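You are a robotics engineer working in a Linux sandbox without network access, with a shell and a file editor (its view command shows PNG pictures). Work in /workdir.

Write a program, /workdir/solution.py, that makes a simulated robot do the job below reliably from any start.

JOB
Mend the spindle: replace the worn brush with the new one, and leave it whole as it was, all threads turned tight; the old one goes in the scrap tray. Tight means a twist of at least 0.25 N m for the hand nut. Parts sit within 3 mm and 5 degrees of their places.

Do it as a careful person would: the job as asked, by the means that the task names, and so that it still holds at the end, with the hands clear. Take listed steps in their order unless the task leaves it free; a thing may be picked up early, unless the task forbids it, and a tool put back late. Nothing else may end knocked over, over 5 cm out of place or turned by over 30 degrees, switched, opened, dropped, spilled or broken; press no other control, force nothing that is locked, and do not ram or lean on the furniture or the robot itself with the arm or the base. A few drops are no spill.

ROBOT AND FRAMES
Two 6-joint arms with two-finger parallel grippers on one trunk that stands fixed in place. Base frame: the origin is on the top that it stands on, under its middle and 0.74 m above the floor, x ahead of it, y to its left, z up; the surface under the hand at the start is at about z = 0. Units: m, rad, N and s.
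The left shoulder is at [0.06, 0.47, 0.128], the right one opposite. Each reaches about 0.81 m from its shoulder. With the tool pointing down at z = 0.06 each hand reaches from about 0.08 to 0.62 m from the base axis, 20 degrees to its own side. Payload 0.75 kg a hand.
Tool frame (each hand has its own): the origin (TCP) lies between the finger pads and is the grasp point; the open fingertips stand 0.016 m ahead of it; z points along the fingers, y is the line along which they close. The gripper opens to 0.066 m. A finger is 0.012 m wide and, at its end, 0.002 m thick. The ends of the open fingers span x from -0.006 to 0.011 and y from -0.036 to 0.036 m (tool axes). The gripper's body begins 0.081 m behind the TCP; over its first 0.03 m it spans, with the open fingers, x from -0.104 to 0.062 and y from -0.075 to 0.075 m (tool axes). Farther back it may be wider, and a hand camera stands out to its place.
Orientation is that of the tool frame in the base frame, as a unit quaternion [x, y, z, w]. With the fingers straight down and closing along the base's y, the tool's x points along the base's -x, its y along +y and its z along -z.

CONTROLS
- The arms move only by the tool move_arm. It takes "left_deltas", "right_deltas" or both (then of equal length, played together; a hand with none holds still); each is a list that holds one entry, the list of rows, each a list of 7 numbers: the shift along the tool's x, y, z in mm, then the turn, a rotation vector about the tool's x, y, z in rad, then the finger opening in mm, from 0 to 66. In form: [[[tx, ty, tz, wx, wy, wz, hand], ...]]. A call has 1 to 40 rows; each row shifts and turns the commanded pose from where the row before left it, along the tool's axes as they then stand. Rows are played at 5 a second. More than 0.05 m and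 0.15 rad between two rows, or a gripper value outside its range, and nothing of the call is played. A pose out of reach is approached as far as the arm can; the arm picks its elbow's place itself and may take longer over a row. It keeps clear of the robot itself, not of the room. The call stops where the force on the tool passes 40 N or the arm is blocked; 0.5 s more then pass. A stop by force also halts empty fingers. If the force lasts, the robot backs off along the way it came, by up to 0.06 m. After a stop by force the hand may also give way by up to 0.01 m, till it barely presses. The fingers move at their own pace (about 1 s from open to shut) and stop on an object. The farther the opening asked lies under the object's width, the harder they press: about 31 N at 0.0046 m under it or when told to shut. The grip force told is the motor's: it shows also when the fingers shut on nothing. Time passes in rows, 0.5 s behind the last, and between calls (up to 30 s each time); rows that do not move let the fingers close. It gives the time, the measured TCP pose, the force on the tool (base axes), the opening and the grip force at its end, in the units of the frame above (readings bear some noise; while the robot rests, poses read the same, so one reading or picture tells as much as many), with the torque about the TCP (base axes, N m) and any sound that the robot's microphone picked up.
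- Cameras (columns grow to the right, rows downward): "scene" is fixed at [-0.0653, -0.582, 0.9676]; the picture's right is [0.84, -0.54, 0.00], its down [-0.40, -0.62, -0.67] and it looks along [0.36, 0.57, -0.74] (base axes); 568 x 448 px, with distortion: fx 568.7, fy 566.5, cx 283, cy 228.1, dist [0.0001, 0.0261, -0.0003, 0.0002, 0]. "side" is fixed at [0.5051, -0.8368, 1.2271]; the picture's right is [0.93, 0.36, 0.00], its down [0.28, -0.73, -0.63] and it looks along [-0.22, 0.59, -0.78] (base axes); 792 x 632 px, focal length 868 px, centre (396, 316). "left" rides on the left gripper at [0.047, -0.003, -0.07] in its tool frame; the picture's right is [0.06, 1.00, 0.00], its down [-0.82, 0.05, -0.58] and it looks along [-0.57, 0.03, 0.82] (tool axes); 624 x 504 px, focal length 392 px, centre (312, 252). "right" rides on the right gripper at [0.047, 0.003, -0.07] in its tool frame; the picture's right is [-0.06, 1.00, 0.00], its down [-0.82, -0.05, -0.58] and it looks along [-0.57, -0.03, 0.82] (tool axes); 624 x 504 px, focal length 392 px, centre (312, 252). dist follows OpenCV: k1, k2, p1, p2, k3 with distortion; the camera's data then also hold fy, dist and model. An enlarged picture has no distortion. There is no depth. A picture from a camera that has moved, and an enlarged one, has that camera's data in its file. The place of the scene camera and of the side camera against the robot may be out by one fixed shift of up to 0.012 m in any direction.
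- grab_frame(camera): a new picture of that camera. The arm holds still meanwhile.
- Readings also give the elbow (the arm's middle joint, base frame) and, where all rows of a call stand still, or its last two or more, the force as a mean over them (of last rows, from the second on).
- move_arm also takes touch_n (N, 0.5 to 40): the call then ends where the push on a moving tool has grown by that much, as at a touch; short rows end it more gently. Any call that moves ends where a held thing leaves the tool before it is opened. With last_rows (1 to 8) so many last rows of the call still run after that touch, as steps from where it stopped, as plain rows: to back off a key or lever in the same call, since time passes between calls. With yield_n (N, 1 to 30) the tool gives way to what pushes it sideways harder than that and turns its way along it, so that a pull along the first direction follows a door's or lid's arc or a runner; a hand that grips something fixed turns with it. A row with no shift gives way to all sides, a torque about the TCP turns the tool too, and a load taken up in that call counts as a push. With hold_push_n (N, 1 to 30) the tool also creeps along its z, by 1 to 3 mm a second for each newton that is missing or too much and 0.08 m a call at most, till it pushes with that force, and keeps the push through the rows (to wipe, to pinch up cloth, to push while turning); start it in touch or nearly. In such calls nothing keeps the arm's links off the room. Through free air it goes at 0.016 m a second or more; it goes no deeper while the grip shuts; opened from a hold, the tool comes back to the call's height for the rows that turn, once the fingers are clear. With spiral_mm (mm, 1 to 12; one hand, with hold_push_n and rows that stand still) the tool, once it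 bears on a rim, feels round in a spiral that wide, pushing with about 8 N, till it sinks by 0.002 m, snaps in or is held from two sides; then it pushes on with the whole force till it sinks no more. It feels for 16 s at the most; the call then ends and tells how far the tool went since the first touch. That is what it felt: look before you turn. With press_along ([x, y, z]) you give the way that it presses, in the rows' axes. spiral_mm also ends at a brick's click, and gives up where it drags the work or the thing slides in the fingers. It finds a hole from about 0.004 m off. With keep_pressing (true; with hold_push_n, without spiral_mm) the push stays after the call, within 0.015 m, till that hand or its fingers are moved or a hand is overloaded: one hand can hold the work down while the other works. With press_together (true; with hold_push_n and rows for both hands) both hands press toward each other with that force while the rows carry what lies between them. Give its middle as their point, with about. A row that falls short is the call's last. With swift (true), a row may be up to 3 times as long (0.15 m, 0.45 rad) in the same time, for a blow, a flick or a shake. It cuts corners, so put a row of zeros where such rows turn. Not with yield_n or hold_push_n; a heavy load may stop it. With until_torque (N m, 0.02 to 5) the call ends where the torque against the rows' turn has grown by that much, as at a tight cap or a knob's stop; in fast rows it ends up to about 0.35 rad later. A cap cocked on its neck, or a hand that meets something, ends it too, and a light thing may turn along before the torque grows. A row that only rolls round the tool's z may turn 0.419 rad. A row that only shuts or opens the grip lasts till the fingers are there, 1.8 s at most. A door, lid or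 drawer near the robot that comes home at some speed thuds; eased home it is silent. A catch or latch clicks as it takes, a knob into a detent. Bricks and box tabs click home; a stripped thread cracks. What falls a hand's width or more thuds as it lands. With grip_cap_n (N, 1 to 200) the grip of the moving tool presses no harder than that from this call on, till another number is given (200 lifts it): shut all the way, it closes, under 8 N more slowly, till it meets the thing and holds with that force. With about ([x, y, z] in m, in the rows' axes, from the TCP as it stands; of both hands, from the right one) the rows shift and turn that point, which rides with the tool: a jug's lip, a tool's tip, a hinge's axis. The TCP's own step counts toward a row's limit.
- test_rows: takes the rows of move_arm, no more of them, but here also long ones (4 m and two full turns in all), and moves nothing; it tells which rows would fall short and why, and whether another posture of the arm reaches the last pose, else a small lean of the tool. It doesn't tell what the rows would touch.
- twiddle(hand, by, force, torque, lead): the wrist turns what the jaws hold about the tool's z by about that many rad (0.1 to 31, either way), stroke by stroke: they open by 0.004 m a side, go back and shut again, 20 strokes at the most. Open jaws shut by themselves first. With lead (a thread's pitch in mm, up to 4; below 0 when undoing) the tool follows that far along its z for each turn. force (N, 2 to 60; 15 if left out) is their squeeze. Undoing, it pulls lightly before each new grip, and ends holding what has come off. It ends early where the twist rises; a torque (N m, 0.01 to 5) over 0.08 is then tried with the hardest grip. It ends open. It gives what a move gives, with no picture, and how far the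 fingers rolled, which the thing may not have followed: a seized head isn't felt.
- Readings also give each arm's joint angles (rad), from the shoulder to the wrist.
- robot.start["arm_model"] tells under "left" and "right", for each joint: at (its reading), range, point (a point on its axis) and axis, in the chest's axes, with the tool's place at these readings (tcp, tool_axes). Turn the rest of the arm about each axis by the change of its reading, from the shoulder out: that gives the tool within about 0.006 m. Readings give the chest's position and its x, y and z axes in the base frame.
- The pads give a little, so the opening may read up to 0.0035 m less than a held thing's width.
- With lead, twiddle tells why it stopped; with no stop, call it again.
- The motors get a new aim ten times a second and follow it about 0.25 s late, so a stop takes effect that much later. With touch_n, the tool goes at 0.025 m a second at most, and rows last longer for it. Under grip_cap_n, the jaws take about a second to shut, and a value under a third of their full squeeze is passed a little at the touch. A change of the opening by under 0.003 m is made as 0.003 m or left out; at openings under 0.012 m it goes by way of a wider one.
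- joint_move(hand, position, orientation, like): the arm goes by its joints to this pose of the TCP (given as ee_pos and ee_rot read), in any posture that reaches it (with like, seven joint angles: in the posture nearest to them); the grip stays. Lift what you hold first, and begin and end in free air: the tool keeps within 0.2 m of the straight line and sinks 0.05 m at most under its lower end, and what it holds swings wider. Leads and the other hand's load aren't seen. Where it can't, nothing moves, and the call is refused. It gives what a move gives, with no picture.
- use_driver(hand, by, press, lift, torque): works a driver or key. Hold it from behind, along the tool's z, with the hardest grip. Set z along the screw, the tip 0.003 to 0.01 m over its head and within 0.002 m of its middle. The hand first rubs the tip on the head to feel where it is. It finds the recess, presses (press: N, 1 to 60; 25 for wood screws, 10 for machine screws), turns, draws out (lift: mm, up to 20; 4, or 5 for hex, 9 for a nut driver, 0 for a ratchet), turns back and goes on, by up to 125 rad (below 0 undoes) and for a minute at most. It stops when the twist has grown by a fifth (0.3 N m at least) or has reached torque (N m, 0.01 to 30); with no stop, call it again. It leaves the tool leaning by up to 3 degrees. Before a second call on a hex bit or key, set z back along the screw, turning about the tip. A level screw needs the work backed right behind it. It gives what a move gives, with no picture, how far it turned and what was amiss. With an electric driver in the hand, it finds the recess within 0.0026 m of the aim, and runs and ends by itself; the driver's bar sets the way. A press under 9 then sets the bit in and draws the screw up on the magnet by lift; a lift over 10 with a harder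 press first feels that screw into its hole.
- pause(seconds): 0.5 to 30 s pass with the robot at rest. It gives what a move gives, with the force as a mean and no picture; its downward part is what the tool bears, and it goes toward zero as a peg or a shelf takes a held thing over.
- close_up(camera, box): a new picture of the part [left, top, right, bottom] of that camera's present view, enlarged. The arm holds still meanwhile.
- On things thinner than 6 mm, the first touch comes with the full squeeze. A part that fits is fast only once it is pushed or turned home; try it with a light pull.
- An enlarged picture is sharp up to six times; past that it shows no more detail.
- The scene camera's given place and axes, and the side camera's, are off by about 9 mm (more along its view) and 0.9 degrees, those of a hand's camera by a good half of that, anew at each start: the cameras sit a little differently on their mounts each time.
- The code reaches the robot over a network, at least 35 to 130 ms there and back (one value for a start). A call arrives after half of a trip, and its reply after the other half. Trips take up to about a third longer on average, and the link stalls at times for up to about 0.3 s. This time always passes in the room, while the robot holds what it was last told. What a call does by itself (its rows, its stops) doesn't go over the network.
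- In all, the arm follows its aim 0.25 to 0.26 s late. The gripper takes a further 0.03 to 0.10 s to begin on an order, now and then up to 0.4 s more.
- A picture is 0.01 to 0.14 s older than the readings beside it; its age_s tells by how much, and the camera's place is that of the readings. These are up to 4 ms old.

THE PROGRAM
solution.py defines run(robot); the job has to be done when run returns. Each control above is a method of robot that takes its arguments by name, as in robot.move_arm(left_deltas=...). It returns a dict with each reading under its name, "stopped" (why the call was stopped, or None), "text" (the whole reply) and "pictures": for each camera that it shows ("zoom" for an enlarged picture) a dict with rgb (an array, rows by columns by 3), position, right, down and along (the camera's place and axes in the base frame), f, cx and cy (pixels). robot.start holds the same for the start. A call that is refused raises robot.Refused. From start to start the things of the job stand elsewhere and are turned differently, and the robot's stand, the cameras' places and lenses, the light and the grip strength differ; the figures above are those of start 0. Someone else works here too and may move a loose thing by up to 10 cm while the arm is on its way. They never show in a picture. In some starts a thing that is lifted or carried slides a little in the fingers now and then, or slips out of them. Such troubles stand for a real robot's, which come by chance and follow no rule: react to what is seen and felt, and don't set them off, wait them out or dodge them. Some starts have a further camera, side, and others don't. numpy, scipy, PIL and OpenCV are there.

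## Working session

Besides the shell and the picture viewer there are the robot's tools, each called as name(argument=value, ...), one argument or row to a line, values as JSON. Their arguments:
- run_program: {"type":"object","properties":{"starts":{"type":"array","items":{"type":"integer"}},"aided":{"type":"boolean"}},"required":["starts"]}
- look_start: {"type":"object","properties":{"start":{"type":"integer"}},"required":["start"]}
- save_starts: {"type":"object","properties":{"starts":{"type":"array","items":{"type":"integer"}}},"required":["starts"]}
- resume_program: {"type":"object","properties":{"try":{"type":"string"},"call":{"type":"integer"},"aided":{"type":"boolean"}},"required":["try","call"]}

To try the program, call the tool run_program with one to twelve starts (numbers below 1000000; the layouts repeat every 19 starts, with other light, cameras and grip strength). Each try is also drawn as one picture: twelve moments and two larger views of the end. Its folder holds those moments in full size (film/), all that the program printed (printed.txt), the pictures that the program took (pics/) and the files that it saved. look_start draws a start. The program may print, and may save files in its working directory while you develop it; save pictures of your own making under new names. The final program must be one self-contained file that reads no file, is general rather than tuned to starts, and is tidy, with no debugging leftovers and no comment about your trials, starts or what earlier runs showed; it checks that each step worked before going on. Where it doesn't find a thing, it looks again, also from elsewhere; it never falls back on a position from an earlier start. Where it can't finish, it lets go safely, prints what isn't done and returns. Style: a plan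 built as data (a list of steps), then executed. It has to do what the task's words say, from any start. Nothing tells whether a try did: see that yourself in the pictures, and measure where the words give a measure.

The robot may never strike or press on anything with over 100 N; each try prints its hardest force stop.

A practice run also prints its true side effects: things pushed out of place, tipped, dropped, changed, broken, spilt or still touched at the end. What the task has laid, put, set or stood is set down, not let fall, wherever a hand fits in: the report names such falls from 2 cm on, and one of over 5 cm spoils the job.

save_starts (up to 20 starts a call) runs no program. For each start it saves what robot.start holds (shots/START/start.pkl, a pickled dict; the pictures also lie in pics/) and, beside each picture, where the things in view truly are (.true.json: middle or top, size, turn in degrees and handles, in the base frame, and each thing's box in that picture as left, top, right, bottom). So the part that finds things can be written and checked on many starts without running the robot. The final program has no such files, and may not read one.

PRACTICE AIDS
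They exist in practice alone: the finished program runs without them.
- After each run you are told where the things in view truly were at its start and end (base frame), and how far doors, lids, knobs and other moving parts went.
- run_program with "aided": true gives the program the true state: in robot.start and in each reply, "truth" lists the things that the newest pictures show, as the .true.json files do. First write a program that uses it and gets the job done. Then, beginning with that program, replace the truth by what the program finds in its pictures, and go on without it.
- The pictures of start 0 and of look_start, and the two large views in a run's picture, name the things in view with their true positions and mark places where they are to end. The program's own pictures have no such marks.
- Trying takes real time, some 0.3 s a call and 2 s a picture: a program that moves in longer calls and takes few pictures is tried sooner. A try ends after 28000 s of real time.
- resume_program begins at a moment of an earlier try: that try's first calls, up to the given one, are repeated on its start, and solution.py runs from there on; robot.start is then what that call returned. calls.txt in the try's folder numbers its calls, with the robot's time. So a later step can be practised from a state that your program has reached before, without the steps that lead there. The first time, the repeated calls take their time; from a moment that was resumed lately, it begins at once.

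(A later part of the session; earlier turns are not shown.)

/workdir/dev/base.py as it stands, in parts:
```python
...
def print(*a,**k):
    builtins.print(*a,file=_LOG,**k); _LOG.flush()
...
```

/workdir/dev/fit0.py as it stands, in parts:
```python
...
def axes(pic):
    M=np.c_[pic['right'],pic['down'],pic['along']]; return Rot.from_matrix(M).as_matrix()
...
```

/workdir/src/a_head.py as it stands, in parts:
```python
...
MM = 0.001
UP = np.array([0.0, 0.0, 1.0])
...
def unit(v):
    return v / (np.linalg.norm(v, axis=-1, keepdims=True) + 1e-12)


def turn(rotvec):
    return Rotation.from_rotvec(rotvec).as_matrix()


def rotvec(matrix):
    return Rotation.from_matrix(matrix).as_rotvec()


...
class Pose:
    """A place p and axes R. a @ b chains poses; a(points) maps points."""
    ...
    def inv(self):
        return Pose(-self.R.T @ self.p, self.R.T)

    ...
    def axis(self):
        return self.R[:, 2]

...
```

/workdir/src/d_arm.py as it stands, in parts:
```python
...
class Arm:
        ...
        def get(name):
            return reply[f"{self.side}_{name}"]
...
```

```bash
cd /workdir && cat src/c_vision.py src/d_arm.py
```

```text
# ---------------------------------------------------------------- seeing

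def tones(rgb):
    """Log brightness and two log colour ratios: a colour cast only shifts them."""
    r, g, b = np.moveaxis(np.log(np.asarray(rgb, np.float32) + 12), -1, 0)
    return np.stack([(r + g + b) / 3, 2.5 * (r - g), 1.5 * (g - b)], -1)


class View:
    """A picture with its camera. free marks the pixels that the own fingers leave open."""

    def __init__(self, picture, pose=None):
        self.f, self.centre = picture["f"], np.array([picture["cx"], picture["cy"]])
        self.rgb = np.ascontiguousarray(picture["rgb"][..., :3])
        if picture.get("dist") is not None:
            def lens(fy):
                return np.array([[self.f, 0, self.centre[0]], [0, fy, self.centre[1]], [0, 0, 1]])
            self.rgb = cv2.undistort(self.rgb, lens(picture.get("fy", self.f)),
                                     np.array(picture["dist"], float), None, lens(self.f))
        axes = np.c_[picture["right"], picture["down"], picture["along"]]
        self.pose = pose or Pose(picture["position"], turn(rotvec(axes)))
        self.size = np.array(self.rgb.shape[1::-1])
        self.free = np.ones(self.rgb.shape[:2], np.uint8)
        self.soft = np.sqrt(cv2.GaussianBlur(self.rgb.astype(np.float32), (0, 0), 0.9) + 4)

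    def project(self, points):
        local = self.pose.inv(points)
        return self.centre + self.f * local[..., :2] / np.maximum(local[..., 2:], 1e-3)

    def rays(self, pixels):
        xy = (np.asarray(pixels, float) - self.centre) / self.f
        return unit(np.concatenate([xy, np.ones_like(xy[..., :1])], -1)) @ self.pose.R.T

    def on_plane(self, pixels, height):
        rays = self.rays(pixels)
        return self.pose.p + rays * (height - self.pose.p[2]) / np.minimum(rays[..., 2:], -1e-3)

    def shows(self, pixels, margin=3):
        inside = np.all((pixels > margin) & (pixels < self.size - margin), -1)
        x, y = np.moveaxis(np.clip(pixels, 0, self.size - 1).astype(int), -1, 0)
        return inside & (self.free[y, x] > 0)

    def sample(self, pixels):
        x, y = np.moveaxis((pixels - 0.5).astype(np.float32), -1, 0)
        return cv2.remap(self.soft, x.copy(), y.copy(), cv2.INTER_LINEAR, borderMode=cv2.BORDER_REPLICATE)

    def normals(self, points, tangents):
        along = unit(self.project(points + 1e-4 * tangents) - self.project(points))
        return np.c_[along[:, 1], -along[:, 0]]

    def find_edges(self, pixels, normals, reach, sign):
        """The offset along each normal of the best edge (brighter ahead where sign > 0).
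        A long search is blurred, so that it passes over fine lines."""
        pitch = max(0.5, reach / 12)
        count = int(np.ceil(reach / pitch)) + 3
        steps = np.arange(-count, count + 1) * pitch
        line = self.sample(pixels[:, None] + steps[:, None] * normals[:, None])
        if reach > 4:
            line = cv2.GaussianBlur(line, (9, 1), reach / pitch / 8, borderType=cv2.BORDER_REPLICATE)
        change, steps = line[:, 2:] - line[:, :-2], steps[1:-1]
        power = np.linalg.norm(change, axis=2)
        peak = (power[:, 1:-1] >= power[:, :-2]) & (power[:, 1:-1] > power[:, 2:])
        peak &= change[:, 1:-1].sum(2) * sign[:, None] >= 0
        score = peak * np.minimum(power[:, 1:-1], 2.5) * np.exp(-(steps[1:-1] / reach) ** 2)
        best, rows = score.argmax(1) + 1, np.arange(len(score))
        before, at, after = (power[rows, best + k] for k in (-1, 0, 1))
        offset = steps[best] + 0.5 * pitch * (before - after) / np.minimum(before - 2 * at + after, -1e-6)
        return offset, (score.max(1) > 0) & (at > 0.2)


def paint(view, pixels, things, floor=None):
    """Distance and expected colour at these pixels for things = [(solids, pose), ...]."""
    rays = view.rays(pixels)
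    depth, colour = np.full(len(rays), np.inf), np.zeros((len(rays), 3))
    owner = np.full(len(rays), -1)
    if floor is not None:
        colour[:] = floor
    for k, (solids, pose) in enumerate(things):
        d, c = cast(solids, pose.inv(view.pose.p), rays @ pose.R)
        nearer = d < depth
        depth[nearer], colour[nearer], owner[nearer] = d[nearer], c[nearer], k
    return depth, colour, owner


def model_edges(view, solids, pose, others=()):
    """The edges of a part that this view should show: points, pixels, normals, contrast sign."""
    local, tangents = outline(solids, pose.inv(view.pose.p))
    pixels = view.project(pose(local))
    keep = view.shows(pixels)
    local, tangents, pixels = local[keep], tangents[keep], pixels[keep]
    points = pose(local)
    normals = view.normals(points, tangents @ pose.R.T)
    away = np.linalg.norm(points - view.pose.p, axis=1)
    things = [(solids, pose), *others]
    gap = normals * 0.25 * MM * view.f / away[:, None]
    d0, c0, k0 = paint(view, pixels - gap, things)
    d1, c1, k1 = paint(view, pixels + gap, things)
    seen = (paint(view, pixels, things)[0] > away - 1.5 * MM) & (np.maximum(d0, d1) > away - 1.5 * MM)
    known = (k0 >= 0) & (k1 >= 0)
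    contrast = tones(c1) - tones(c0)
    keep = seen & ((k0 == 0) | (k1 == 0)) & (~known | (np.linalg.norm(contrast, axis=1) > 0.15))
    sign = np.where(known & (np.abs(contrast[:, 0]) > 0.55), np.sign(contrast[:, 0]), 0)
    return local[keep], pixels[keep], normals[keep], sign[keep]


def nudged(pose, x, pivot):
    """pose shifted by x[:3] (mm) and turned by x[3:] (degrees) about its own point pivot."""
    R = pose.R @ turn(np.radians(x[3:]))
    return Pose(pose(pivot + x[:3] * MM) - R @ pivot, R)


def solve(residuals, x, spread, scale, rounds=4):
    """Robust least squares from x, with a prior of this spread about zero."""
    prior = np.diag(1.0 / np.asarray(spread, float) ** 2)
    for _ in range(rounds):
        r = residuals(x)
        J = np.stack([(residuals(x + 1e-3 * e) - r) / 1e-3 for e in np.eye(len(x))], 1)
        weight = 0.5 / (1 + (r / scale) ** 2)
        information = J.T @ (J * weight[:, None]) + prior
        x = x - np.linalg.solve(information, J.T @ (weight * r) + prior @ x)
    return x, np.sqrt(np.diag(np.linalg.inv(information)))


class Fit:
    """A measured pose, the share of the expected edges found there, and its uncertainty."""

    def __init__(self, pose, share, count, spread):
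        self.pose, self.share, self.count, self.spread = pose, share, count, spread

    def good(self, share=0.5):
        return self.share >= share and self.count >= 25


def track(views, solids, pose, shift=10.0, lean=3.0, others=(), reach=2.5):
    """Pull a part's model onto the edges in the views. shift (mm) and lean (degrees) are the
    doubt in the given pose; reach (mm) is how far the first edge search goes."""
    pivot = UP * np.mean([s.high for s in solids if s.crisp])
    spin = 30.0 if any(s.sides for s in solids) else 1e-3
    x, doubt = np.zeros(6), np.full(6, np.inf)
    for share in (1, 1, 1, 0.7, 0.5, 0.3, 0.15, 0)[0 if reach > 2 else 2:]:
        now, matches, total = nudged(pose, x, pivot), [], 0
        for view in views:
            local, pixels, normals, sign = model_edges(view, solids, now, others)
            if len(local) < 3:
                continue
            per_mm = MM * view.f / np.linalg.norm(now(pivot) - view.pose.p)
            offset, found = view.find_edges(pixels, normals, max(2.0, share * reach * per_mm, 0.4 * per_mm), sign)
            target = pixels + offset[:, None] * normals
            matches.append((view, local[found], target[found], normals[found], max(1.0, per_mm / 3)))
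            total += len(local)
        if sum(len(m[1]) for m in matches) < 12:
            return Fit(pose, 0.0, 0, doubt)

        def residuals(y):
            at = nudged(pose, y, pivot)
            return np.concatenate([((v.project(at(P)) - q) * n).sum(1) / k for v, P, q, n, k in matches])

        x, doubt = solve(residuals, x, [shift] * 3 + [lean, lean, spin], 0.5 + reach * share)
    close = int((np.abs(residuals(x)) < 1.0).sum())
    return Fit(nudged(pose, x, pivot), close / total, close, doubt)


def match(view, solids, pose, reach, others=(), floor=TABLE, zooms=(0.9, 1.0, 1.1)):
    """Slide a drawing of the part over the picture, up to reach (m) from pose.
    Gives the best place and its correlation."""
    corners = pose(np.array([s.radius * heading(a) + UP * z for s in solids
                             for z in (s.low, s.high) for a in np.arange(8) * np.pi / 4]))
    middle = corners.mean(0)
    away = np.linalg.norm(middle - view.pose.p)
    pixels = view.project(corners)
    step = max(1.0, np.sqrt(np.prod(np.ptp(pixels, axis=0))) / 70)
    size = np.round(view.size / step).astype(int)
    step = view.size / size
    free = cv2.resize(view.free.astype(np.float32), tuple(size), interpolation=cv2.INTER_AREA)
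    image = tones(cv2.resize(view.rgb, tuple(size), interpolation=cv2.INTER_AREA))
    span = int(min(reach * view.f / away / step[0], size.max())) + 1
    best = (-1.0, pose)
    for zoom in zooms:
        trial = pose.shifted((middle - view.pose.p) * (zoom - 1))
        box = view.project(corners + trial.p - pose.p) / step
        low = np.maximum(box.min(0) - 8, -span).astype(int)
        high = np.minimum(box.max(0) + 8, size + span).astype(int)
        if np.any(high - low < 8):
            continue
        grid = np.stack(np.meshgrid(np.arange(low[0], high[0]), np.arange(low[1], high[1])), -1)
        _, colour, owner = paint(view, (grid.reshape(-1, 2) + 0.5) * step, [(solids, trial), *others], floor)
        owner = owner.reshape(grid.shape[:2])
        drawing = cv2.GaussianBlur(tones(colour.reshape(*owner.shape, 3)), (0, 0), 0.6)
        weight = (owner == 0).astype(np.float32)
        rim = cv2.dilate(weight, cv2.getStructuringElement(cv2.MORPH_ELLIPSE, (13, 13)))
        weight = np.maximum(weight, 0.7 * rim * ((owner > 0) | (floor is not None))).astype(np.float32)
        if weight.sum() < 30:
            continue
        shift = np.float32([[1, 0, span - low[0]], [0, 1, span - low[1]]])
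        window = tuple(high - low + 2 * span)
        valid, scene = cv2.warpAffine(free, shift, window), cv2.warpAffine(image, shift, window)

        def slide(a, b):
            return cv2.matchTemplate(np.float32(a), np.float32(b), cv2.TM_CCORR).astype(float)

        area = np.maximum(slide(valid, weight), 1e-3)
        cross = seen = drawn = 0
        for k in range(3):
            a, b = scene[..., k] - image[..., k].mean(), drawing[..., k] - drawing[..., k].mean()
            sum_a, sum_b = slide(valid * a, weight), slide(valid, weight * b)
            cross += slide(valid * a, weight * b) - sum_a * sum_b / area
            seen += slide(valid * a * a, weight) - sum_a ** 2 / area
            drawn += slide(valid, weight * b * b) - sum_b ** 2 / area
        seen, drawn = np.maximum(seen, 1e-3 * area), np.maximum(drawn, 1e-3 * area)
        score = cross / np.maximum(np.sqrt(seen * drawn), 0.4 * (seen + drawn))
        score *= np.minimum(1, area / (0.5 * weight.sum())) * (area > 0.2 * weight.sum())
        y, x = np.unravel_index(score.argmax(), score.shape)
        if score[y, x] > best[0]:
            centre = view.project(middle)
            R = swing(view.rays(centre), view.rays(centre + (np.array([x, y]) - span) * step))
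            moved = middle + trial.p - pose.p - view.pose.p
            best = (float(score[y, x]), trial.shifted(R @ moved - moved))
    return best[1], best[0]


# One finger at a closed grip, in tool axes (mm): the tip's corners, and points back along its edges.
TIP_NEAR, TIP_FAR, TIP_OUTER = np.array([[6.9, 0, 16], [-3.1, 0, 16.1], [6.9, 1.55, 16]]) * MM
BACK_FAR, BACK_OUTER = np.array([[-11.8, 0, -36], [19.1, 12.75, -31]]) * MM


def finger_corners(opening, sign):
    corners = np.array([BACK_FAR, TIP_FAR, TIP_NEAR, TIP_OUTER, BACK_OUTER])
    return (corners + [0, opening / 2, 0]) * [1, sign, 1]


def mask_fingers(view, tool, opening):
    for sign in (-1, 1):
        corners = finger_corners(opening, sign)
        back = corners[[4, 0]] + [[0, sign * 0.03, -0.01], [0, sign * 0.03, -0.01]]
        polygon = view.project(tool(np.vstack([corners, back])))
        cv2.fillPoly(view.free, [np.clip(polygon, -2e4, 2e4).astype(np.int32)], 0)
    view.free = cv2.erode(view.free, np.ones((3, 3), np.uint8), iterations=int(1 + view.f / 200))


def fit_mount(shots, mount):
    """The hand camera's true pose in the tool frame, from the outline of the fingers in
    shots = [(picture, opening), ...]. Gives the pose and the share of edges found."""
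    items = []
    for picture, opening in shots:
        points, tangents, outward = [], [], []
        for sign in (-1, 1):
            corners = finger_corners(opening, sign)
            for a, b, count in zip(corners, corners[1:], (30, 16, 2, 30)):
                points.append(np.linspace(a, b, count + 2)[1:-1])
                tangents.append(np.tile(unit(b - a), (count, 1)))
                outward += [sign] * count
        items.append((View(picture, mount), np.vstack(points), np.vstack(tangents), np.array(outward)))

    view, points, tangents, outward = items[0]
    keep = view.shows(view.project(points), 25)
    normals = (view.normals(points, tangents) * outward[:, None])[keep]
    light = np.log(view.soft.sum(2))
    offsets = np.mgrid[-15:15.1:0.75, -15:15.1:0.75, -16:16.1:2].reshape(3, -1).T
    local = mount.inv(points[keep])[None] - offsets[:, None] * MM
    pixels = view.centre + view.f * local[..., :2] / local[..., 2:]
    out, inside = (np.clip(pixels + k * normals, 0, view.size - 1).astype(int) for k in (3.5, -3.5))
    step = light[out[..., 1], out[..., 0]] - light[inside[..., 1], inside[..., 0]]
    x = np.r_[offsets[np.clip(step, -0.1, 0.3).mean(1).argmax()], 0, 0, 0]
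    for reach in (7, 5, 3, 2, 2):
        matches, total = [], 0
        for view, points, tangents, outward in items:
            view.pose = nudged(mount, x, np.zeros(3))
            pixels, normals = view.project(points), view.normals(points, tangents)
            offset, found = view.find_edges(pixels, normals, reach, outward)
            found &= view.shows(pixels)
            total += view.shows(pixels).sum()
            matches.append((view, points[found], (pixels + offset[:, None] * normals)[found], normals[found]))

        def residuals(y):
            for view, *_ in matches:
                view.pose = nudged(mount, y, np.zeros(3))
            return np.concatenate([((v.project(P) - q) * n).sum(1) * 2 for v, P, q, n in matches])

        x, _ = solve(residuals, x, [5, 5, 5, 0.6, 0.6, 0.6], reach / 2.5)
    return nudged(mount, x, np.zeros(3)), float((np.abs(residuals(x)) < 1.5).sum() / total)


# ---------------------------------------------------------------- the arms

OPEN = 66.0
DOWNWARD = np.diag([-1.0, 1.0, -1.0])


class Trouble(Exception):
    """A step did not work."""


def aim(yaw, tilt):
    """Tool axes that point down, tilted by tilt toward the heading yaw."""
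    return turn(UP * yaw) @ turn([0, -tilt, 0]) @ DOWNWARD


class Arm:
    """One arm with its camera. Its poses are those that its own motors read."""

    def __init__(self, robot, side):
        self.robot, self.side, self.fingers = robot, side, OPEN
        self.read(robot.start)
        self.shoulder = np.array(robot.start["arm_model"][side]["point"][1]) + robot.start["chest position"]
        picture = robot.start["pictures"][side]
        self.told_mount = self.tool.inv @ View(picture).pose
        self.mount, self.mount_share = fit_mount([(picture, self.opening)], self.told_mount)

    def read(self, reply):
        def get(name):
            return reply[f"{self.side}_{name}"]
        self.tool = Pose(get("ee_pos"), Rotation.from_quat(get("ee_rot")).as_matrix())
        self.force = np.array(reply.get(f"{self.side}_mean force", get("ft_force")))
        self.opening, self.joints = get("opening"), np.array(get("joint angles"))
        self.reply = reply
        return reply

    def bearing(self, point):
        return np.arctan2(point[1] - self.shoulder[1], point[0] - self.shoulder[0])

    def distance(self, point):
        return np.linalg.norm(flat(point - self.shoulder))

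    def view_of(self, picture):
        view = View(picture)
        self.tool = view.pose @ self.told_mount.inv
        view.pose = self.tool @ self.mount
        mask_fingers(view, self.tool, self.opening)
        return view

    def look(self, point=None, radius=0.0):
        """A picture from the hand camera, enlarged about point if one is given."""
        picture = self.robot.start["pictures"][self.side]
        size = np.array(picture["rgb"].shape[1::-1])
        if point is not None:
            local = (self.tool @ self.mount).inv(point)
            half = size / size[1] * max(picture["f"] * radius / abs(local[2]), size[1] / 12)
            if half[1] < 0.45 * size[1]:
                centre = np.array([picture["cx"], picture["cy"]]) + picture["f"] * local[:2] / abs(local[2])
                centre = np.clip(centre, half, size - half)
                box = [int(v) for v in np.round(np.r_[centre - half, centre + half])]
                return self.view_of(self.robot.close_up(camera=self.side, box=box)["pictures"]["zoom"])
        return self.view_of(self.robot.grab_frame(camera=self.side)["pictures"][self.side])

    def path(self, start, goal, stride):
        """Poses from start to goal that swing round the shoulder, as the arm does."""
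        sweep = self.bearing(goal.p) - self.bearing(start.p)

        def about(angle):
            return Pose(self.shoulder, turn(UP * angle)) @ Pose(-self.shoulder)

        near = about(-sweep) @ goal
        twist = rotvec(start.R.T @ near.R)
        length = np.hypot(np.linalg.norm(near.p - start.p),
                          sweep * max(self.distance(start.p), self.distance(goal.p)))
        count = int(max(1, np.ceil(length / stride), np.ceil((np.linalg.norm(twist) + abs(sweep)) / 0.12)))
        return [about(u * sweep) @ Pose(start.p + u * (near.p - start.p), start.R @ turn(u * twist))
                for u in np.arange(1, count + 1) / count]

    def rows(self, goals, stride):
        poses = [self.tool]
        for goal in goals:
            poses += self.path(poses[-1], goal, stride)
        steps = [a.inv @ b for a, b in zip(poses, poses[1:])]
        return [[*(s.p / MM), *rotvec(s.R), self.fingers] for s in steps]

    def still(self, count):
        return [[0, 0, 0, 0, 0, 0, self.fingers]] * count

    def play(self, rows, **options):
        """Play the rows; gives the reason if the call was stopped."""
        for first in range(0, len(rows), 40):
            chunk = [[float(v) for v in row] for row in rows[first:first + 40]]
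            reply = self.read(self.robot.move_arm(**{f"{self.side}_deltas": [chunk]}, **options))
            if reply["stopped"]:
                return reply["stopped"]
        return None

    def move(self, *goals, stride=0.03, **options):
        return self.play(self.rows(goals, stride), **options)

    def miss(self, goal):
        return np.linalg.norm(goal.p - self.tool.p), np.linalg.norm(rotvec(self.tool.R.T @ goal.R))

    def settle(self, goal, within=1.0 * MM, tries=4):
        """Correct for the joints' sag and friction till the tool reads goal."""
        for _ in range(tries):
            distance, angle = self.miss(goal)
            if distance < within and angle < 9 * within:
                break
            self.move(goal)
        return self.miss(goal)[0]

    def grip(self, opening, **options):
        self.fingers = float(opening)
        return self.play(self.still(1), **options)
```

```bash
cd /workdir && cat dev/mk.sh dev/dev.py dev/dbg.py dev/vr.py; ls dev; tail -80 dev/e7.py 2>/dev/null
```

```text
#!/bin/bash
cd /workdir; cat src/[a-y]_*.py dev/dev.py "$@" > solution.py; python3 -c "import ast;ast.parse(open('solution.py').read())"

import builtins, pickle
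np.set_printoptions(precision=2, suppress=True, linewidth=200)
_LOG=open('log.txt','w'); REC=[]
def log(*a):
    builtins.print(*a,file=_LOG); _LOG.flush()
def show(A,tag='',ref=None):
    p=A.tool.p*1000 if ref is None else ref.inv(A.tool.p)*1000
    log(f"{tag:8s} t={A.reply['clock']:.0f} p={np.round(p,1)} F={np.round(A.force,1)} o={A.opening*1000:.1f} {A.reply['stopped'] or ''}")
def tru(r,name):
    for t in r.get('truth',[]):
        if t['name']==name and 'centre' in t: return t
def extra(r): return ' | '.join(l for l in r['text'].split('\n') if not l.startswith(('left','right','chest','clock')))
def rec(tag,view,things=()):
    REC.append(dict(tag=tag,rgb=cv2.imencode('.png',view.rgb)[1].tobytes(),f=view.f,centre=view.centre,p=view.pose.p,R=view.pose.R,free=cv2.imencode('.png',view.free)[1].tobytes(),things=[(n,p.p,p.R) for n,p in things]))
def dump():
    pickle.dump(REC,open('rec.pkl','wb'))
FULL=['worn brush','spacer','felt disc','cotton mop','clamp flange','hand nut']
def first_fit(views,sol,guess):
    p,sc=match(views[0],sol,guess,0.05,floor=None); p,sc=match(views[0],sol,p,0.01,floor=None,zooms=(.94,.97,1,1.03,1.06))
    piv=UP*np.mean([s.high for s in sol if s.crisp])
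    fs=[track(views,sol,nudged(p,np.array([0,0,0,a,b,0.]),piv)) for a,b in [(0,0),(3,0),(-3,0),(0,3),(0,-3)]]
    f=max(fs,key=lambda f:f.count); return track(views,sol,f.pose,reach=1.5)
import sys,glob,pickle,json
exec(''.join(open(f).read() for f in sorted(glob.glob('/workdir/src/[a-y]_*.py'))))
np.set_printoptions(precision=2, suppress=True, linewidth=200)
def overlay(view,things,size=450,crop=True):
    im=view.rgb.copy(); im=(255*(im/255.)**0.75).astype(np.uint8); im[view.free==0]//=2
    k=2; im=cv2.resize(im,None,fx=k,fy=k,interpolation=cv2.INTER_CUBIC); allp=[]
    for i,(s,p) in enumerate(things):
        _,px,n,sg=model_edges(view,s,p,[t for j,t in enumerate(things) if j!=i]); allp.append(px)
        for u in px: cv2.circle(im,tuple(np.round((u*k-0.5)*16).astype(int)),20,[(0,255,0),(255,0,255),(0,255,255)][i%3],-1,cv2.LINE_AA,4)
    P=np.vstack(allp) if allp else np.zeros((0,2))
    if crop and len(P):
        c=(P.min(0)+P.max(0))/2*k; h=(np.ptp(P,axis=0).max()/2+25)*k
    else: c=view.size*k/2; h=view.size.max()*k/2
    im=cv2.getRectSubPix(im,(int(2*h),int(2*h)),tuple(map(float,c)))
    return cv2.resize(im,(size,size),interpolation=cv2.INTER_AREA)
def sheet(ims,out='/workdir/tmp/a.jpg',cols=4):
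    ims=list(ims)
    while len(ims)%cols: ims.append(ims[0]*0)
    cv2.imwrite(out,np.vstack([np.hstack(ims[i:i+cols]) for i in range(0,len(ims),cols)])[...,::-1],[1,92])
def toolpose(d,side): return Pose(d[side+'_ee_pos'],Rotation.from_quat(d[side+'_ee_rot']).as_matrix())
FULL=['worn brush','spacer','felt disc','cotton mop','clamp flange','hand nut']
def loadrec(run):
    out=[]
    for r in pickle.load(open(glob.glob(f'/workdir/runs/{run}*')[0]+'/rec.pkl','rb')):
        if isinstance(r['rgb'],bytes): r['rgb']=cv2.imdecode(np.frombuffer(r['rgb'],np.uint8),1); r['free']=cv2.imdecode(np.frombuffer(r['free'],np.uint8),0)
        v=View(dict(rgb=r['rgb'],f=r['f'],cx=r['centre'][0],cy=r['centre'][1],right=r['R'][:,0],down=r['R'][:,1],along=r['R'][:,2],position=r['p'])); v.free=r['free']
        v.tag=r['tag']; v.things=[(n,Pose(p,R)) for n,p,R in r['things']]; out.append(v)
    return out
def shp(n): return SHAPES[n] if isinstance(n,str) else stack_shape(n)
exec(open('/workdir/dev/dbg.py').read())
# vr.py run size cols [index ranges or tag substrings]
vs=loadrec(sys.argv[1]); size=int(sys.argv[2]); cols=int(sys.argv[3]); sel=sys.argv[4:]
def want(i,v):
    for s in sel:
        if s[0].isdigit():
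            a,_,b=s.partition('-')
            if int(a)<=i<=int(b or a): return True
        elif s in v.tag: return True
    return not sel
ims=[]
for i,v in enumerate(vs):
    if not want(i,v): continue
    im=overlay(v,[(shp(n),p) for n,p in v.things],size)
    cv2.putText(im,f'{i} {v.tag}',(3,14),0,0.5,(255,255,0),1,cv2.LINE_AA); ims.append(im)
sheet(ims,cols=cols); print(len(ims),'of',len(vs))
base.py
dbg.py
dev.py
e1.py
e2.py
e3.py
e4.py
e5.py
fing0.py
fit0.py
geom.py
mk.sh
mont.py
t1.py
t2.py
t3.py
vr.py
```

```bash
cd /workdir && cat dev/e5.py dev/e4.py; cat runs/007_start3/log.txt | head -70; cat shots/3/pics/*scene.true.json | python3 -c "import json,sys; d=json.load(sys.stdin); [print(x) for x in (d if isinstance(d,list) else d.get('things',d))]"; python3 -c "
import pickle
d=pickle.load(open('shots/3/start.pkl','rb')); print(d.keys()); print(d['arm_model']); print(d['text'])"
```

```text
def run(robot):
  DATA=[]
  try:
    L=Arm(robot,'left'); R=Arm(robot,'right')
    S=flat(tru(robot.start,'hand nut')['centre']); sol=stack_shape(FULL)
    yr=R.bearing(S); yl=L.bearing(S)
    g=Pose(S-0.3*heading(yr)+UP*0.33,aim(yr,0.3)); R.move(g)
    for A,y in ((L,yl),(R,yr)):
        u=heading(y); w=np.cross(UP,u); est=None
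        seq=[(0.10,0,0.26,0.87),(0.10,0,0.2,0.87),(0.10,0.015,0.2,0.87),(0.10,0,0.2,0.87),(0.10,-0.015,0.2,0.87),(0.10,0,0.2,0.87),(0.10,0,0.15,0.87),(0.10,0,0.10,0.87),(0.10,0,0.15,0.87),(0.10,0,0.2,0.87),(0.07,0,0.2,0.87),(0.14,0,0.2,0.87),(0.1,0,0.2,0.87),(0.03,0,0.23,0.87),(0.1,0,0.24,0.6)]
        if A is L: seq=[(0.04,0,0.30,0),(0.04,0,0.24,0),(0.04,0.015,0.24,0),(0.04,0,0.24,0),(0.04,-0.015,0.24,0),(0.04,0,0.24,0),(0.07,0,0.24,0),(0.04,0,0.24,0),(0.01,0,0.24,0),(0.04,0,0.24,0)]+seq
        for b,s,z,t in seq:
            p=S-b*u+s*w+UP*z; g=Pose(p,aim(A.bearing(p),t)); A.move(g); A.move(g)
            v=A.look(S+UP*0.14,0.085); f=first_fit([v],sol,Pose(S))
            DATA.append(dict(side=A.side,key=(b,s,z,t),q=A.joints,p=A.tool.p,R=A.tool.R,F=A.force,op=f.pose.p,oR=f.pose.R,share=f.share,spread=f.spread)); rec(A.side,v,[(FULL,f.pose)])
        A.move(Pose(S-0.15*u+UP*0.33,aim(y,0.3)))
  finally:
    dump(); pickle.dump(dict(data=DATA,S=S,model=robot.start['arm_model']),open('data.pkl','wb'))
import os
def run(robot):
  try:
    log(os.getcwd(), list(robot.start.keys()))
    st=pickle.load(open('/workdir/runs/004_start11/shots.pkl','rb'))['start']; now=robot.start; robot.start=st
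    L=Arm(robot,'left'); R=Arm(robot,'right'); L.read(now); R.read(now)
    old=pickle.load(open('/workdir/runs/005_start11/rec.pkl','rb'))
    SR=Pose(*old[0]['things'][0][1:]); SL=Pose(*old[2]['things'][0][1:])
    def watch(tag,z=0.178,r=0.035):
        v=R.look(SR(UP*z),r); rec(tag,v); t=tru(L.play(L.still(1)) or L.reply,'hand nut'); log(tag,t and (t['centre'],t['yaw'],t['tilt']))
    g=L.tool.shifted(SL.axis*-0.0005); L.move(g); show(L,'b',SL)
    L.grip(0); show(L,'grip',SL)
    for i in range(5):
        L.move(L.tool.shifted(SL.axis*0.006),stride=0.003); show(L,'up',SL)
    watch('up',0.185,0.03); watch('zoom',0.175,0.012); rec('own',L.look())
  finally: dump()
{'name': 'new brush', 'centre': [0.285, -0.194, 0.016], 'size': [0.102, 0.102, 0.031], 'yaw': 135.0, 'tilt': 0, 'foot_top_z': [0.0, 0.031], 'box': [299, 337, 354, 360]}
{'name': 'felt disc', 'centre': [0.28, 0.15, 0.1], 'size': [0.102, 0.102, 0.031], 'yaw': -90.0, 'tilt': 0, 'foot_top_z': [0.085, 0.116], 'box': [197, 208, 253, 235]}
{'name': 'cotton mop', 'centre': [0.28, 0.15, 0.131], 'size': [0.102, 0.102, 0.031], 'yaw': -90.0, 'tilt': 0, 'foot_top_z': [0.116, 0.147], 'box': [197, 181, 252, 222]}
{'name': 'clamp flange', 'centre': [0.28, 0.15, 0.155], 'size': [0.058, 0.058, 0.017], 'yaw': -90.0, 'tilt': 0, 'foot_top_z': [0.147, 0.164], 'box': [208, 183, 239, 201]}
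{'name': 'hand nut', 'centre': [0.28, 0.15, 0.174], 'size': [0.042, 0.042, 0.021], 'yaw': -90.0, 'tilt': 0, 'foot_top_z': [0.164, 0.185], 'box': [211, 168, 234, 189]}
{'name': 'worn brush', 'centre': [0.28, 0.15, 0.056], 'size': [0.102, 0.102, 0.031], 'yaw': -90.0, 'tilt': 0, 'foot_top_z': [0.04, 0.071], 'box': [200, 224, 253, 251]}
{'name': 'scrap tray', 'top': [0.316, -0.014, 0.004], 'size': [0.14, 0.14], 'yaw': -75.0}
{'name': 'scrap tray', 'centre': [0.316, -0.014, 0.013], 'size': [0.15, 0.15, 0.026], 'yaw': -75.0, 'tilt': 0, 'foot_top_z': [0.0, 0.026], 'box': [231, 246, 341, 334]}
{'name': 'leaflet', 'centre': [0.592, 0.16, 0.133], 'size': [0.42, 0.193, 0.265], 'yaw': -96.0, 'tilt': 0, 'foot_top_z': [0.0, 0.265], 'box': [268, 43, 449, 268]}
dict_keys(['stopped', 'text', 'clock', 'left_ee_pos', 'left_ee_rot', 'left_ft_force', 'left_wrist_torque', 'left_opening', 'left_grip_force', 'left_joint angles', 'left_elbow', 'right_ee_pos', 'right_ee_rot', 'right_ft_force', 'right_wrist_torque', 'right_opening', 'right_grip_force', 'right_joint angles', 'right_elbow', 'chest position', 'chest axes', 'pictures', 'arm_model'])
{'left': {'at': [1.04318, 0.19024, 0.00017, 0.95661, -0.00105, 2.00922, 1.03795], 'range': [[-3.05433, 3.05433], [-1.81514, 1.22173], [0.0, 0.0], [0.03491, 3.10669], [-3.05433, 3.05433], [-1.8326, 2.19911], [-3.05433, 3.05433]], 'point': [[0.06, 0.47, -0.048], [0.06, 0.47, 0.0], [0.06, 0.47, 0.0], [0.118, 0.3705, 0.2834], [0.2098, 0.213, 0.3656], [0.2557, 0.1342, 0.4068], [0.255, 0.1356, 0.302]], 'axis': [[0.0, 0.0, -1.0], [0.864, 0.5035, 0.0], [0.0, 0.0, 0.0], [0.864, 0.5035, 0.0], [-0.4589, 0.7875, -0.4113], [0.8638, 0.5038, 0.0009], [0.0066, -0.013, 0.9999]], 'slides': [False, False, False, False, False, False, False], 'tcp': [0.2544, 0.1368, 0.207], 'tool_axes':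 [[-1.0, 0.004, 0.0058], [0.0041, 0.9999, 0.013], [-0.0058, 0.013, -0.9999]]}, 'right': {'at': [0.0007, -0.33371, 0.0, 1.58877, -0.00244, 1.90084, 0.00175], 'range': [[-3.05433, 3.05433], [-1.81514, 1.22173], [0.0, 0.0], [0.03491, 3.10669], [-3.05433, 3.05433], [-1.8326, 2.19911], [-3.05433, 3.05433]], 'point': [[0.06, -0.47, -0.048], [0.06, -0.47, 0.0], [0.06, -0.47, 0.0], [0.018, -0.47, 0.303], [0.2081, -0.4699, 0.3651], [0.3031, -0.4698, 0.3962], [0.3016, -0.4701, 0.2914]], 'axis': [[0.0, 0.0, 1.0], [-0.0006, 1.0, 0.0], [0.0, 0.0, 0.0], [-0.0006, 1.0, 0.0], [0.9505, 0.0006, 0.3106], [0.0001, 1.0, -0.0024], [-0.0142, -0.0024, -0.9999]], 'slides': [False, False, False, False, False, False, False], 'tcp': [0.3004, -0.4703, 0.1965], 'tool_axes': [[-0.9999, 0.0028, 0.0134], [0.0027, 1.0, -0.0024], [-0.0134, -0.0024, -0.9999]]}}
clock: 0.0
left_ee_pos: [0.2543, 0.1368, 0.3349]
left_ee_rot: [0.002, 1.0, 0.006, -0.003]
left_ft_force: [0.0, 0.5, -0.8]
left_wrist_torque: [0.04, 0.01, 0.01]
left_opening: 0.0659
left_grip_force: 0.1
left_joint angles: [1.044, 0.19, 0.0, 0.956, -0.002, 2.009, 1.038]
left_elbow: [0.1181, 0.3701, 0.4109]
right_ee_pos: [0.3004, -0.4703, 0.3246]
right_ee_rot: [0.002, 1.0, -0.001, -0.007]
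right_ft_force: [-0.2, 0.3, -0.5]
right_wrist_torque: [0.02, -0.01, 0.0]
right_opening: 0.0659
right_grip_force: 0.1
right_joint angles: [0.0, -0.333, 0.0, 1.588, -0.002, 1.901, 0.002]
right_elbow: [0.0181, -0.47, 0.431]
chest position: [-0.0, -0.0001, 0.128]
chest axes: [[1.0, 0.0, 0.0], [0.0, 1.0, 0.0], [0.0, 0.0, 1.0]]
```

View /workdir/start0/pics/000_side.png

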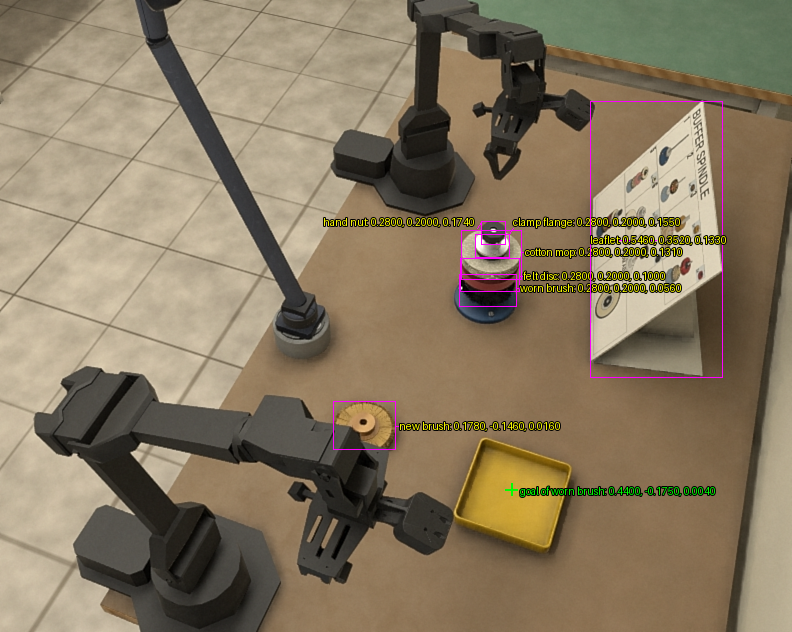

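```bash
cd /workdir && cat > dev/kin.py <<'EOF'
exec(open('/workdir/dev/dbg.py').read())
from scipy.optimize import least_squares
def fk(m,q,chest=np.array([0,0,0.128])):
    T=Pose(); axes=[]
    for j in range(7):
        a=np.array(m['axis'][j]); p=np.array(m['point'][j])+chest
        if not a.any(): axes.append((T(p),a)); continue
        axes.append((T(p),T.R@unit(a)))
        R=turn(unit(a)*(q[j]-m['at'][j])); T=T@Pose(p-R@p,R)
    return T@Pose(np.array(m['tcp'])+chest,turn(rotvec(np.array(m['tool_axes']).T))),axes
J=[0,1,3,4,5,6]
for s in (3,11,14,17):
    D=pickle.load(open(f'tmp/007_start{s}.pkl','rb'))
    for side in ('left','right'):
        d=[x for x in D['data'] if x['side']==side and x['share']>0.45]; m=D['model'][side]
        fe=np.array([fk(m,x['q'])[0].p-x['p'] for x in d])*1000
        piv=UP*0.15
        def res(v,mode):
            out=[]
            for x in d:
                T0,ax=fk(m,x['q']); dq=np.zeros(7); dq[J]=np.radians(v[:6])
                if 'sag' in mode:
                    for k,j in enumerate((1,3,5)):
                        p,a=ax[j]; dq[j]+=np.radians(v[6+k])*(np.cross(T0.p-p,-UP)@a)/0.3
                T1,_=fk(m,x['q']+dq)
                read=Pose(x['p'],x['R']); true=read@T0.inv@T1
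                if 'tool' in mode: true=true@Pose(v[9:12]*MM,turn(np.radians(v[12:15])))
                obj=true@read.inv@Pose(x['op'],x['oR'])
                c=D['S']+(v[15:18]*MM if 'free' in mode else 0)
                out.append(np.r_[(obj(piv)-(c+piv))*1000,np.degrees(obj.axis[:2])*2])
            return np.array(out)
        print(s,side,len(d),'fk err',np.abs(fe).max(0),'raw rms',np.sqrt((res(np.zeros(18),'')**2).mean(0)))
        for mode in ('','sag','tool','sag tool','sag tool free'):
            r=least_squares(lambda v:np.r_[res(v,mode).ravel(),v*0.05],np.zeros(18),loss='soft_l1')
            print('   ',mode.ljust(14),'rms',np.sqrt((res(r.x,mode)**2).mean(0)),r.x)
EOF
python3 dev/kin.py
```

```text
3 left 24 fk err [0.53 0.4  0.65] raw rms [ 3.73 11.36 15.02  2.05  9.42]
                   rms [1.81 2.41 1.93 0.67 0.94] [-0.33  1.91 -1.14 -2.09  3.29 -2.52  0.    0.    0.    0.    0.    0.    0.    0.    0.    0.    0.    0.  ]
    sag            rms [1.88 1.33 0.51 0.76 0.99] [-0.21  4.45 -2.98 -2.22  3.69 -2.32 -2.18  1.56 -3.26  0.    0.    0.    0.    0.    0.    0.    0.    0.  ]
    tool           rms [1.65 1.22 0.76 0.27 0.31] [ -9.36  -0.08  -0.18  -2.94   3.41  -0.73   0.     0.     0.    -1.94 -61.61   3.27   1.62   0.55   2.16   0.     0.     0.  ]
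    sag tool       rms [1.45 0.86 0.52 0.26 0.18] [-0.88  3.06 -2.73 -2.82  3.97 -1.43 -1.44  1.5  -2.32 -2.37 -3.94  2.46  1.43 -0.3   1.44  0.    0.    0.  ]
    sag tool free  rms [1.38 0.91 0.54 0.27 0.17] [-0.97  1.35 -1.07 -2.81  3.73 -1.44 -0.74  0.92 -1.55 -3.68 -3.74  2.75  1.43 -0.25  1.44 -1.22  3.07 -0.64]
3 right 15 fk err [0.7  0.65 1.52] raw rms [2.67 2.61 6.52 3.37 3.17]
                   rms [0.3  0.83 0.67 0.18 0.16] [-0.35  0.43 -0.13 -0.19  0.6  -2.66  0.    0.    0.    0.    0.    0.    0.    0.    0.    0.    0.    0.  ]
    sag            rms [0.34 0.8  0.34 0.19 0.13] [-0.35  1.19 -2.12 -0.18  1.16 -2.66 -0.41  1.4  -1.25  0.    0.    0.    0.    0.    0.    0.    0.    0.  ]
    tool           rms [0.35 0.87 0.58 0.15 0.15] [-0.49  0.05  0.33 -0.22  0.76 -1.4  -0.   -0.   -0.   -1.82  1.16  1.8  -0.22 -0.24 -1.4   0.    0.    0.  ]
    sag tool       rms [0.33 0.62 0.33 0.14 0.27] [-0.61  3.7  -4.32 -0.23  3.   -1.43 -1.01  2.15 -4.12 -1.57  2.39 -7.71 -0.29 -0.64 -1.43  0.    0.    0.  ]
    sag tool free  rms [0.37 0.49 0.29 0.16 0.19] [-0.7   5.39 -6.27 -0.24  1.62 -1.47 -1.39  2.73 -2.52 -1.53  3.78 -3.14 -0.4   0.05 -1.46  2.9   9.44 -2.99]
11 left 25 fk err [0.62 0.89 0.89] raw rms [1.6  4.66 4.6  2.88 2.06]
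                   rms [0.75 0.78 1.87 0.37 0.27] [ 0.66 -0.79  0.72 -0.12 -1.63 -0.59  0.    0.    0.    0.    0.    0.    0.    0.    0.    0.    0.    0.  ]
    sag            rms [0.67 0.7  0.81 0.41 0.29] [ 0.66 -0.99  2.43 -0.12 -1.98 -0.59  0.18 -1.22  0.96  0.    0.    0.    0.    0.    0.    0.    0.    0.  ]
    tool           rms [0.61 0.76 1.36 0.34 0.26] [ 0.27 -2.97  2.75 -0.03 -2.72 -0.27  0.   -0.   -0.   -6.76 -2.53  2.6  -0.24  1.26  0.25  0.    0.    0.  ]
    sag tool       rms [0.49 0.6  0.72 0.36 0.3 ] [ 0.7  -4.41  3.03 -0.01 -2.89 -0.25  1.84 -0.66  1.43 -3.64  0.09  3.5  -0.26  1.33  0.25  0.    0.    0.  ]
    sag tool free  rms [0.5  0.61 0.71 0.35 0.27] [ 0.5  -3.7   2.07 -0.01 -2.5  -0.26  1.45 -0.28  0.88 -4.04 -0.02  3.49 -0.26  1.21  0.25  1.82 -0.52  1.42]
11 right 15 fk err [0.74 0.99 1.21] raw rms [4.64 4.31 7.   6.36 2.87]
                   rms [0.27 0.66 0.67 0.16 0.34] [ 0.71  1.05 -0.56 -2.95 -0.11 -0.83  0.    0.    0.    0.    0.    0.    0.    0.    0.    0.    0.    0.  ]
    sag            rms [0.28 0.66 0.3  0.16 0.34] [ 0.71  1.96 -2.93 -2.94  1.08 -0.84 -0.45  1.66 -2.61  0.    0.    0.    0.    0.    0.    0.    0.    0.  ]
    tool           rms [0.26 0.66 0.63 0.17 0.31] [ 0.87  0.78 -0.45 -2.96  0.61 -0.38  0.    0.   -0.   -1.21 -1.66  1.9   0.07 -0.62 -0.38  0.    0.    0.  ]
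    sag tool       rms [0.24 0.38 0.32 0.17 0.41] [ 0.52  4.53 -5.28 -3.    2.83 -0.42 -1.02  2.31 -4.85 -1.57  2.03 -7.65 -0.08 -0.67 -0.42  0.    0.    0.  ]
    sag tool free  rms [0.25 0.36 0.3  0.17 0.38] [ 0.49  5.25 -6.   -2.97  1.83 -0.43 -1.17  2.6  -3.1  -1.53  2.29 -1.93 -0.05 -0.64 -0.43  2.    5.58 -5.67]
14 left 24 fk err [0.6  0.48 1.05] raw rms [6.75 4.41 1.76 3.1  4.37]
                   rms [0.71 1.01 0.94 0.31 0.32] [-1.05 -0.66  1.1   3.33 -1.16 -1.86  0.    0.    0.    0.    0.    0.    0.    0.    0.    0.    0.    0.  ]
    sag            rms [0.37 0.44 0.49 0.4  0.49] [-1.06 -0.28  1.84  3.33 -1.17 -1.89 -0.4  -0.46 -0.44  0.    0.    0.    0.    0.    0.    0.    0.    0.  ]
    tool           rms [0.3  0.38 0.77 0.23 0.22] [-0.82 -1.98  2.05  3.24 -0.21 -0.91 -0.    0.    0.   -7.35  1.66  3.62  0.08 -0.74  0.94  0.    0.    0.  ]
    sag tool       rms [0.29 0.35 0.35 0.23 0.23] [-1.26 -2.65  2.11  3.29 -0.53 -0.95  0.91 -0.39  0.84 -4.19 -1.14  3.77  0.03 -0.51  0.95  0.    0.    0.  ]
    sag tool free  rms [0.31 0.35 0.33 0.2  0.18] [-1.34 -1.17  1.11  3.29 -0.09 -0.95  0.37 -0.03  0.44 -4.21 -1.57  4.12  0.02 -1.19  0.94  1.5  -1.85 -2.12]
14 right 15 fk err [0.63 0.45 1.02] raw rms [7.25 6.79 0.9  7.95 3.09]
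                   rms [0.37 0.96 0.71 0.17 0.26] [ 0.83  0.7  -0.87 -1.79  0.12 -3.44  0.    0.    0.    0.    0.    0.    0.    0.    0.    0.    0.    0.  ]
    sag            rms [0.38 0.95 0.5  0.18 0.26] [ 0.83  1.67 -2.24 -1.8   0.45 -3.43 -0.52  0.96 -0.76  0.    0.    0.    0.    0.    0.    0.    0.    0.  ]
    tool           rms [0.38 1.12 0.34 0.14 0.25] [ 0.85 -0.16  0.38 -1.77 -1.17 -1.82 -0.   -0.   -0.   -0.04 -0.94  3.54 -0.28  0.93 -1.82  0.    0.    0.  ]
    sag tool       rms [0.37 0.92 0.32 0.13 0.32] [ 0.71  3.35 -3.39 -1.83  0.77 -1.83 -0.93  1.5  -3.66  0.49  0.44 -5.96 -0.38  0.63 -1.83  0.    0.    0.  ]
    sag tool free  rms [0.38 0.69 0.25 0.14 0.29] [ 0.63  5.38 -6.08 -1.83 -0.22 -1.89 -1.39  2.28 -2.6  -1.29  0.58 -3.42 -0.56  1.45 -1.89  3.97 10.49  1.17]
17 left 25 fk err [0.67 0.58 0.91] raw rms [3.86 1.61 4.91 1.36 1.68]
                   rms [1.46 0.53 0.59 0.95 0.34] [-0.9   0.42  0.16  1.45  0.23 -3.05  0.    0.    0.    0.    0.    0.    0.    0.    0.    0.    0.    0.  ]
    sag            rms [0.86 0.55 0.36 1.3  0.26] [-1.    0.78  0.14  1.64  0.41 -3.31 -0.31  0.08 -1.07  0.    0.    0.    0.    0.    0.    0.    0.    0.  ]
    tool           rms [0.42 0.49 0.4  0.19 0.18] [-0.73 -0.71  0.96  1.91  0.19 -1.36 -0.   -0.    0.   -3.11  0.47  3.36 -1.15  0.21  1.36  0.    0.    0.  ]
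    sag tool       rms [0.42 0.45 0.31 0.18 0.17] [-0.83 -1.85  0.93  1.91 -0.06 -1.36  0.74  0.16  0.26 -3.17 -0.17  4.51 -1.13  0.56  1.36  0.    0.    0.  ]
    sag tool free  rms [0.38 0.42 0.32 0.2  0.2 ] [-0.59 -3.1   2.    1.91 -0.33 -1.37  1.27 -0.22  0.76 -3.57  0.19  4.61 -1.12  0.79  1.36 -2.32  1.11  0.03]
17 right 15 fk err [0.75 0.43 1.23] raw rms [1.68 8.07 5.98 3.58 4.77]
                   rms [0.93 1.12 0.35 0.38 0.27] [ 0.07  0.02  1.14  1.45 -3.9  -2.78  0.    0.    0.    0.    0.    0.    0.    0.    0.    0.    0.    0.  ]
    sag            rms [0.92 1.05 0.25 0.41 0.22] [ 0.07  0.17  0.05  1.41 -2.65 -2.73 -0.08  0.77 -2.61  0.    0.    0.    0.    0.    0.    0.    0.    0.  ]
    tool           rms [0.51 1.07 0.46 0.28 0.22] [ 0.54 -0.03  0.69  1.56 -5.43 -1.05  0.   -0.    0.    9.72 -3.1   1.08  1.13  1.95 -1.    0.    0.    0.  ]
    sag tool       rms [0.54 0.89 0.38 0.33 0.24] [ 0.39  3.   -2.77  1.57 -3.18 -1.07 -0.76  1.46 -4.34  8.87 -1.49 -7.78  1.06  1.6  -1.05  0.    0.    0.  ]
    sag tool free  rms [0.52 0.65 0.25 0.33 0.16] [ 0.37  5.06 -5.66  1.52 -4.18 -1.09 -1.22  2.3  -2.73  5.57 -1.46 -2.83  0.92  2.25 -1.08  4.55 13.07  1.1 ]
```

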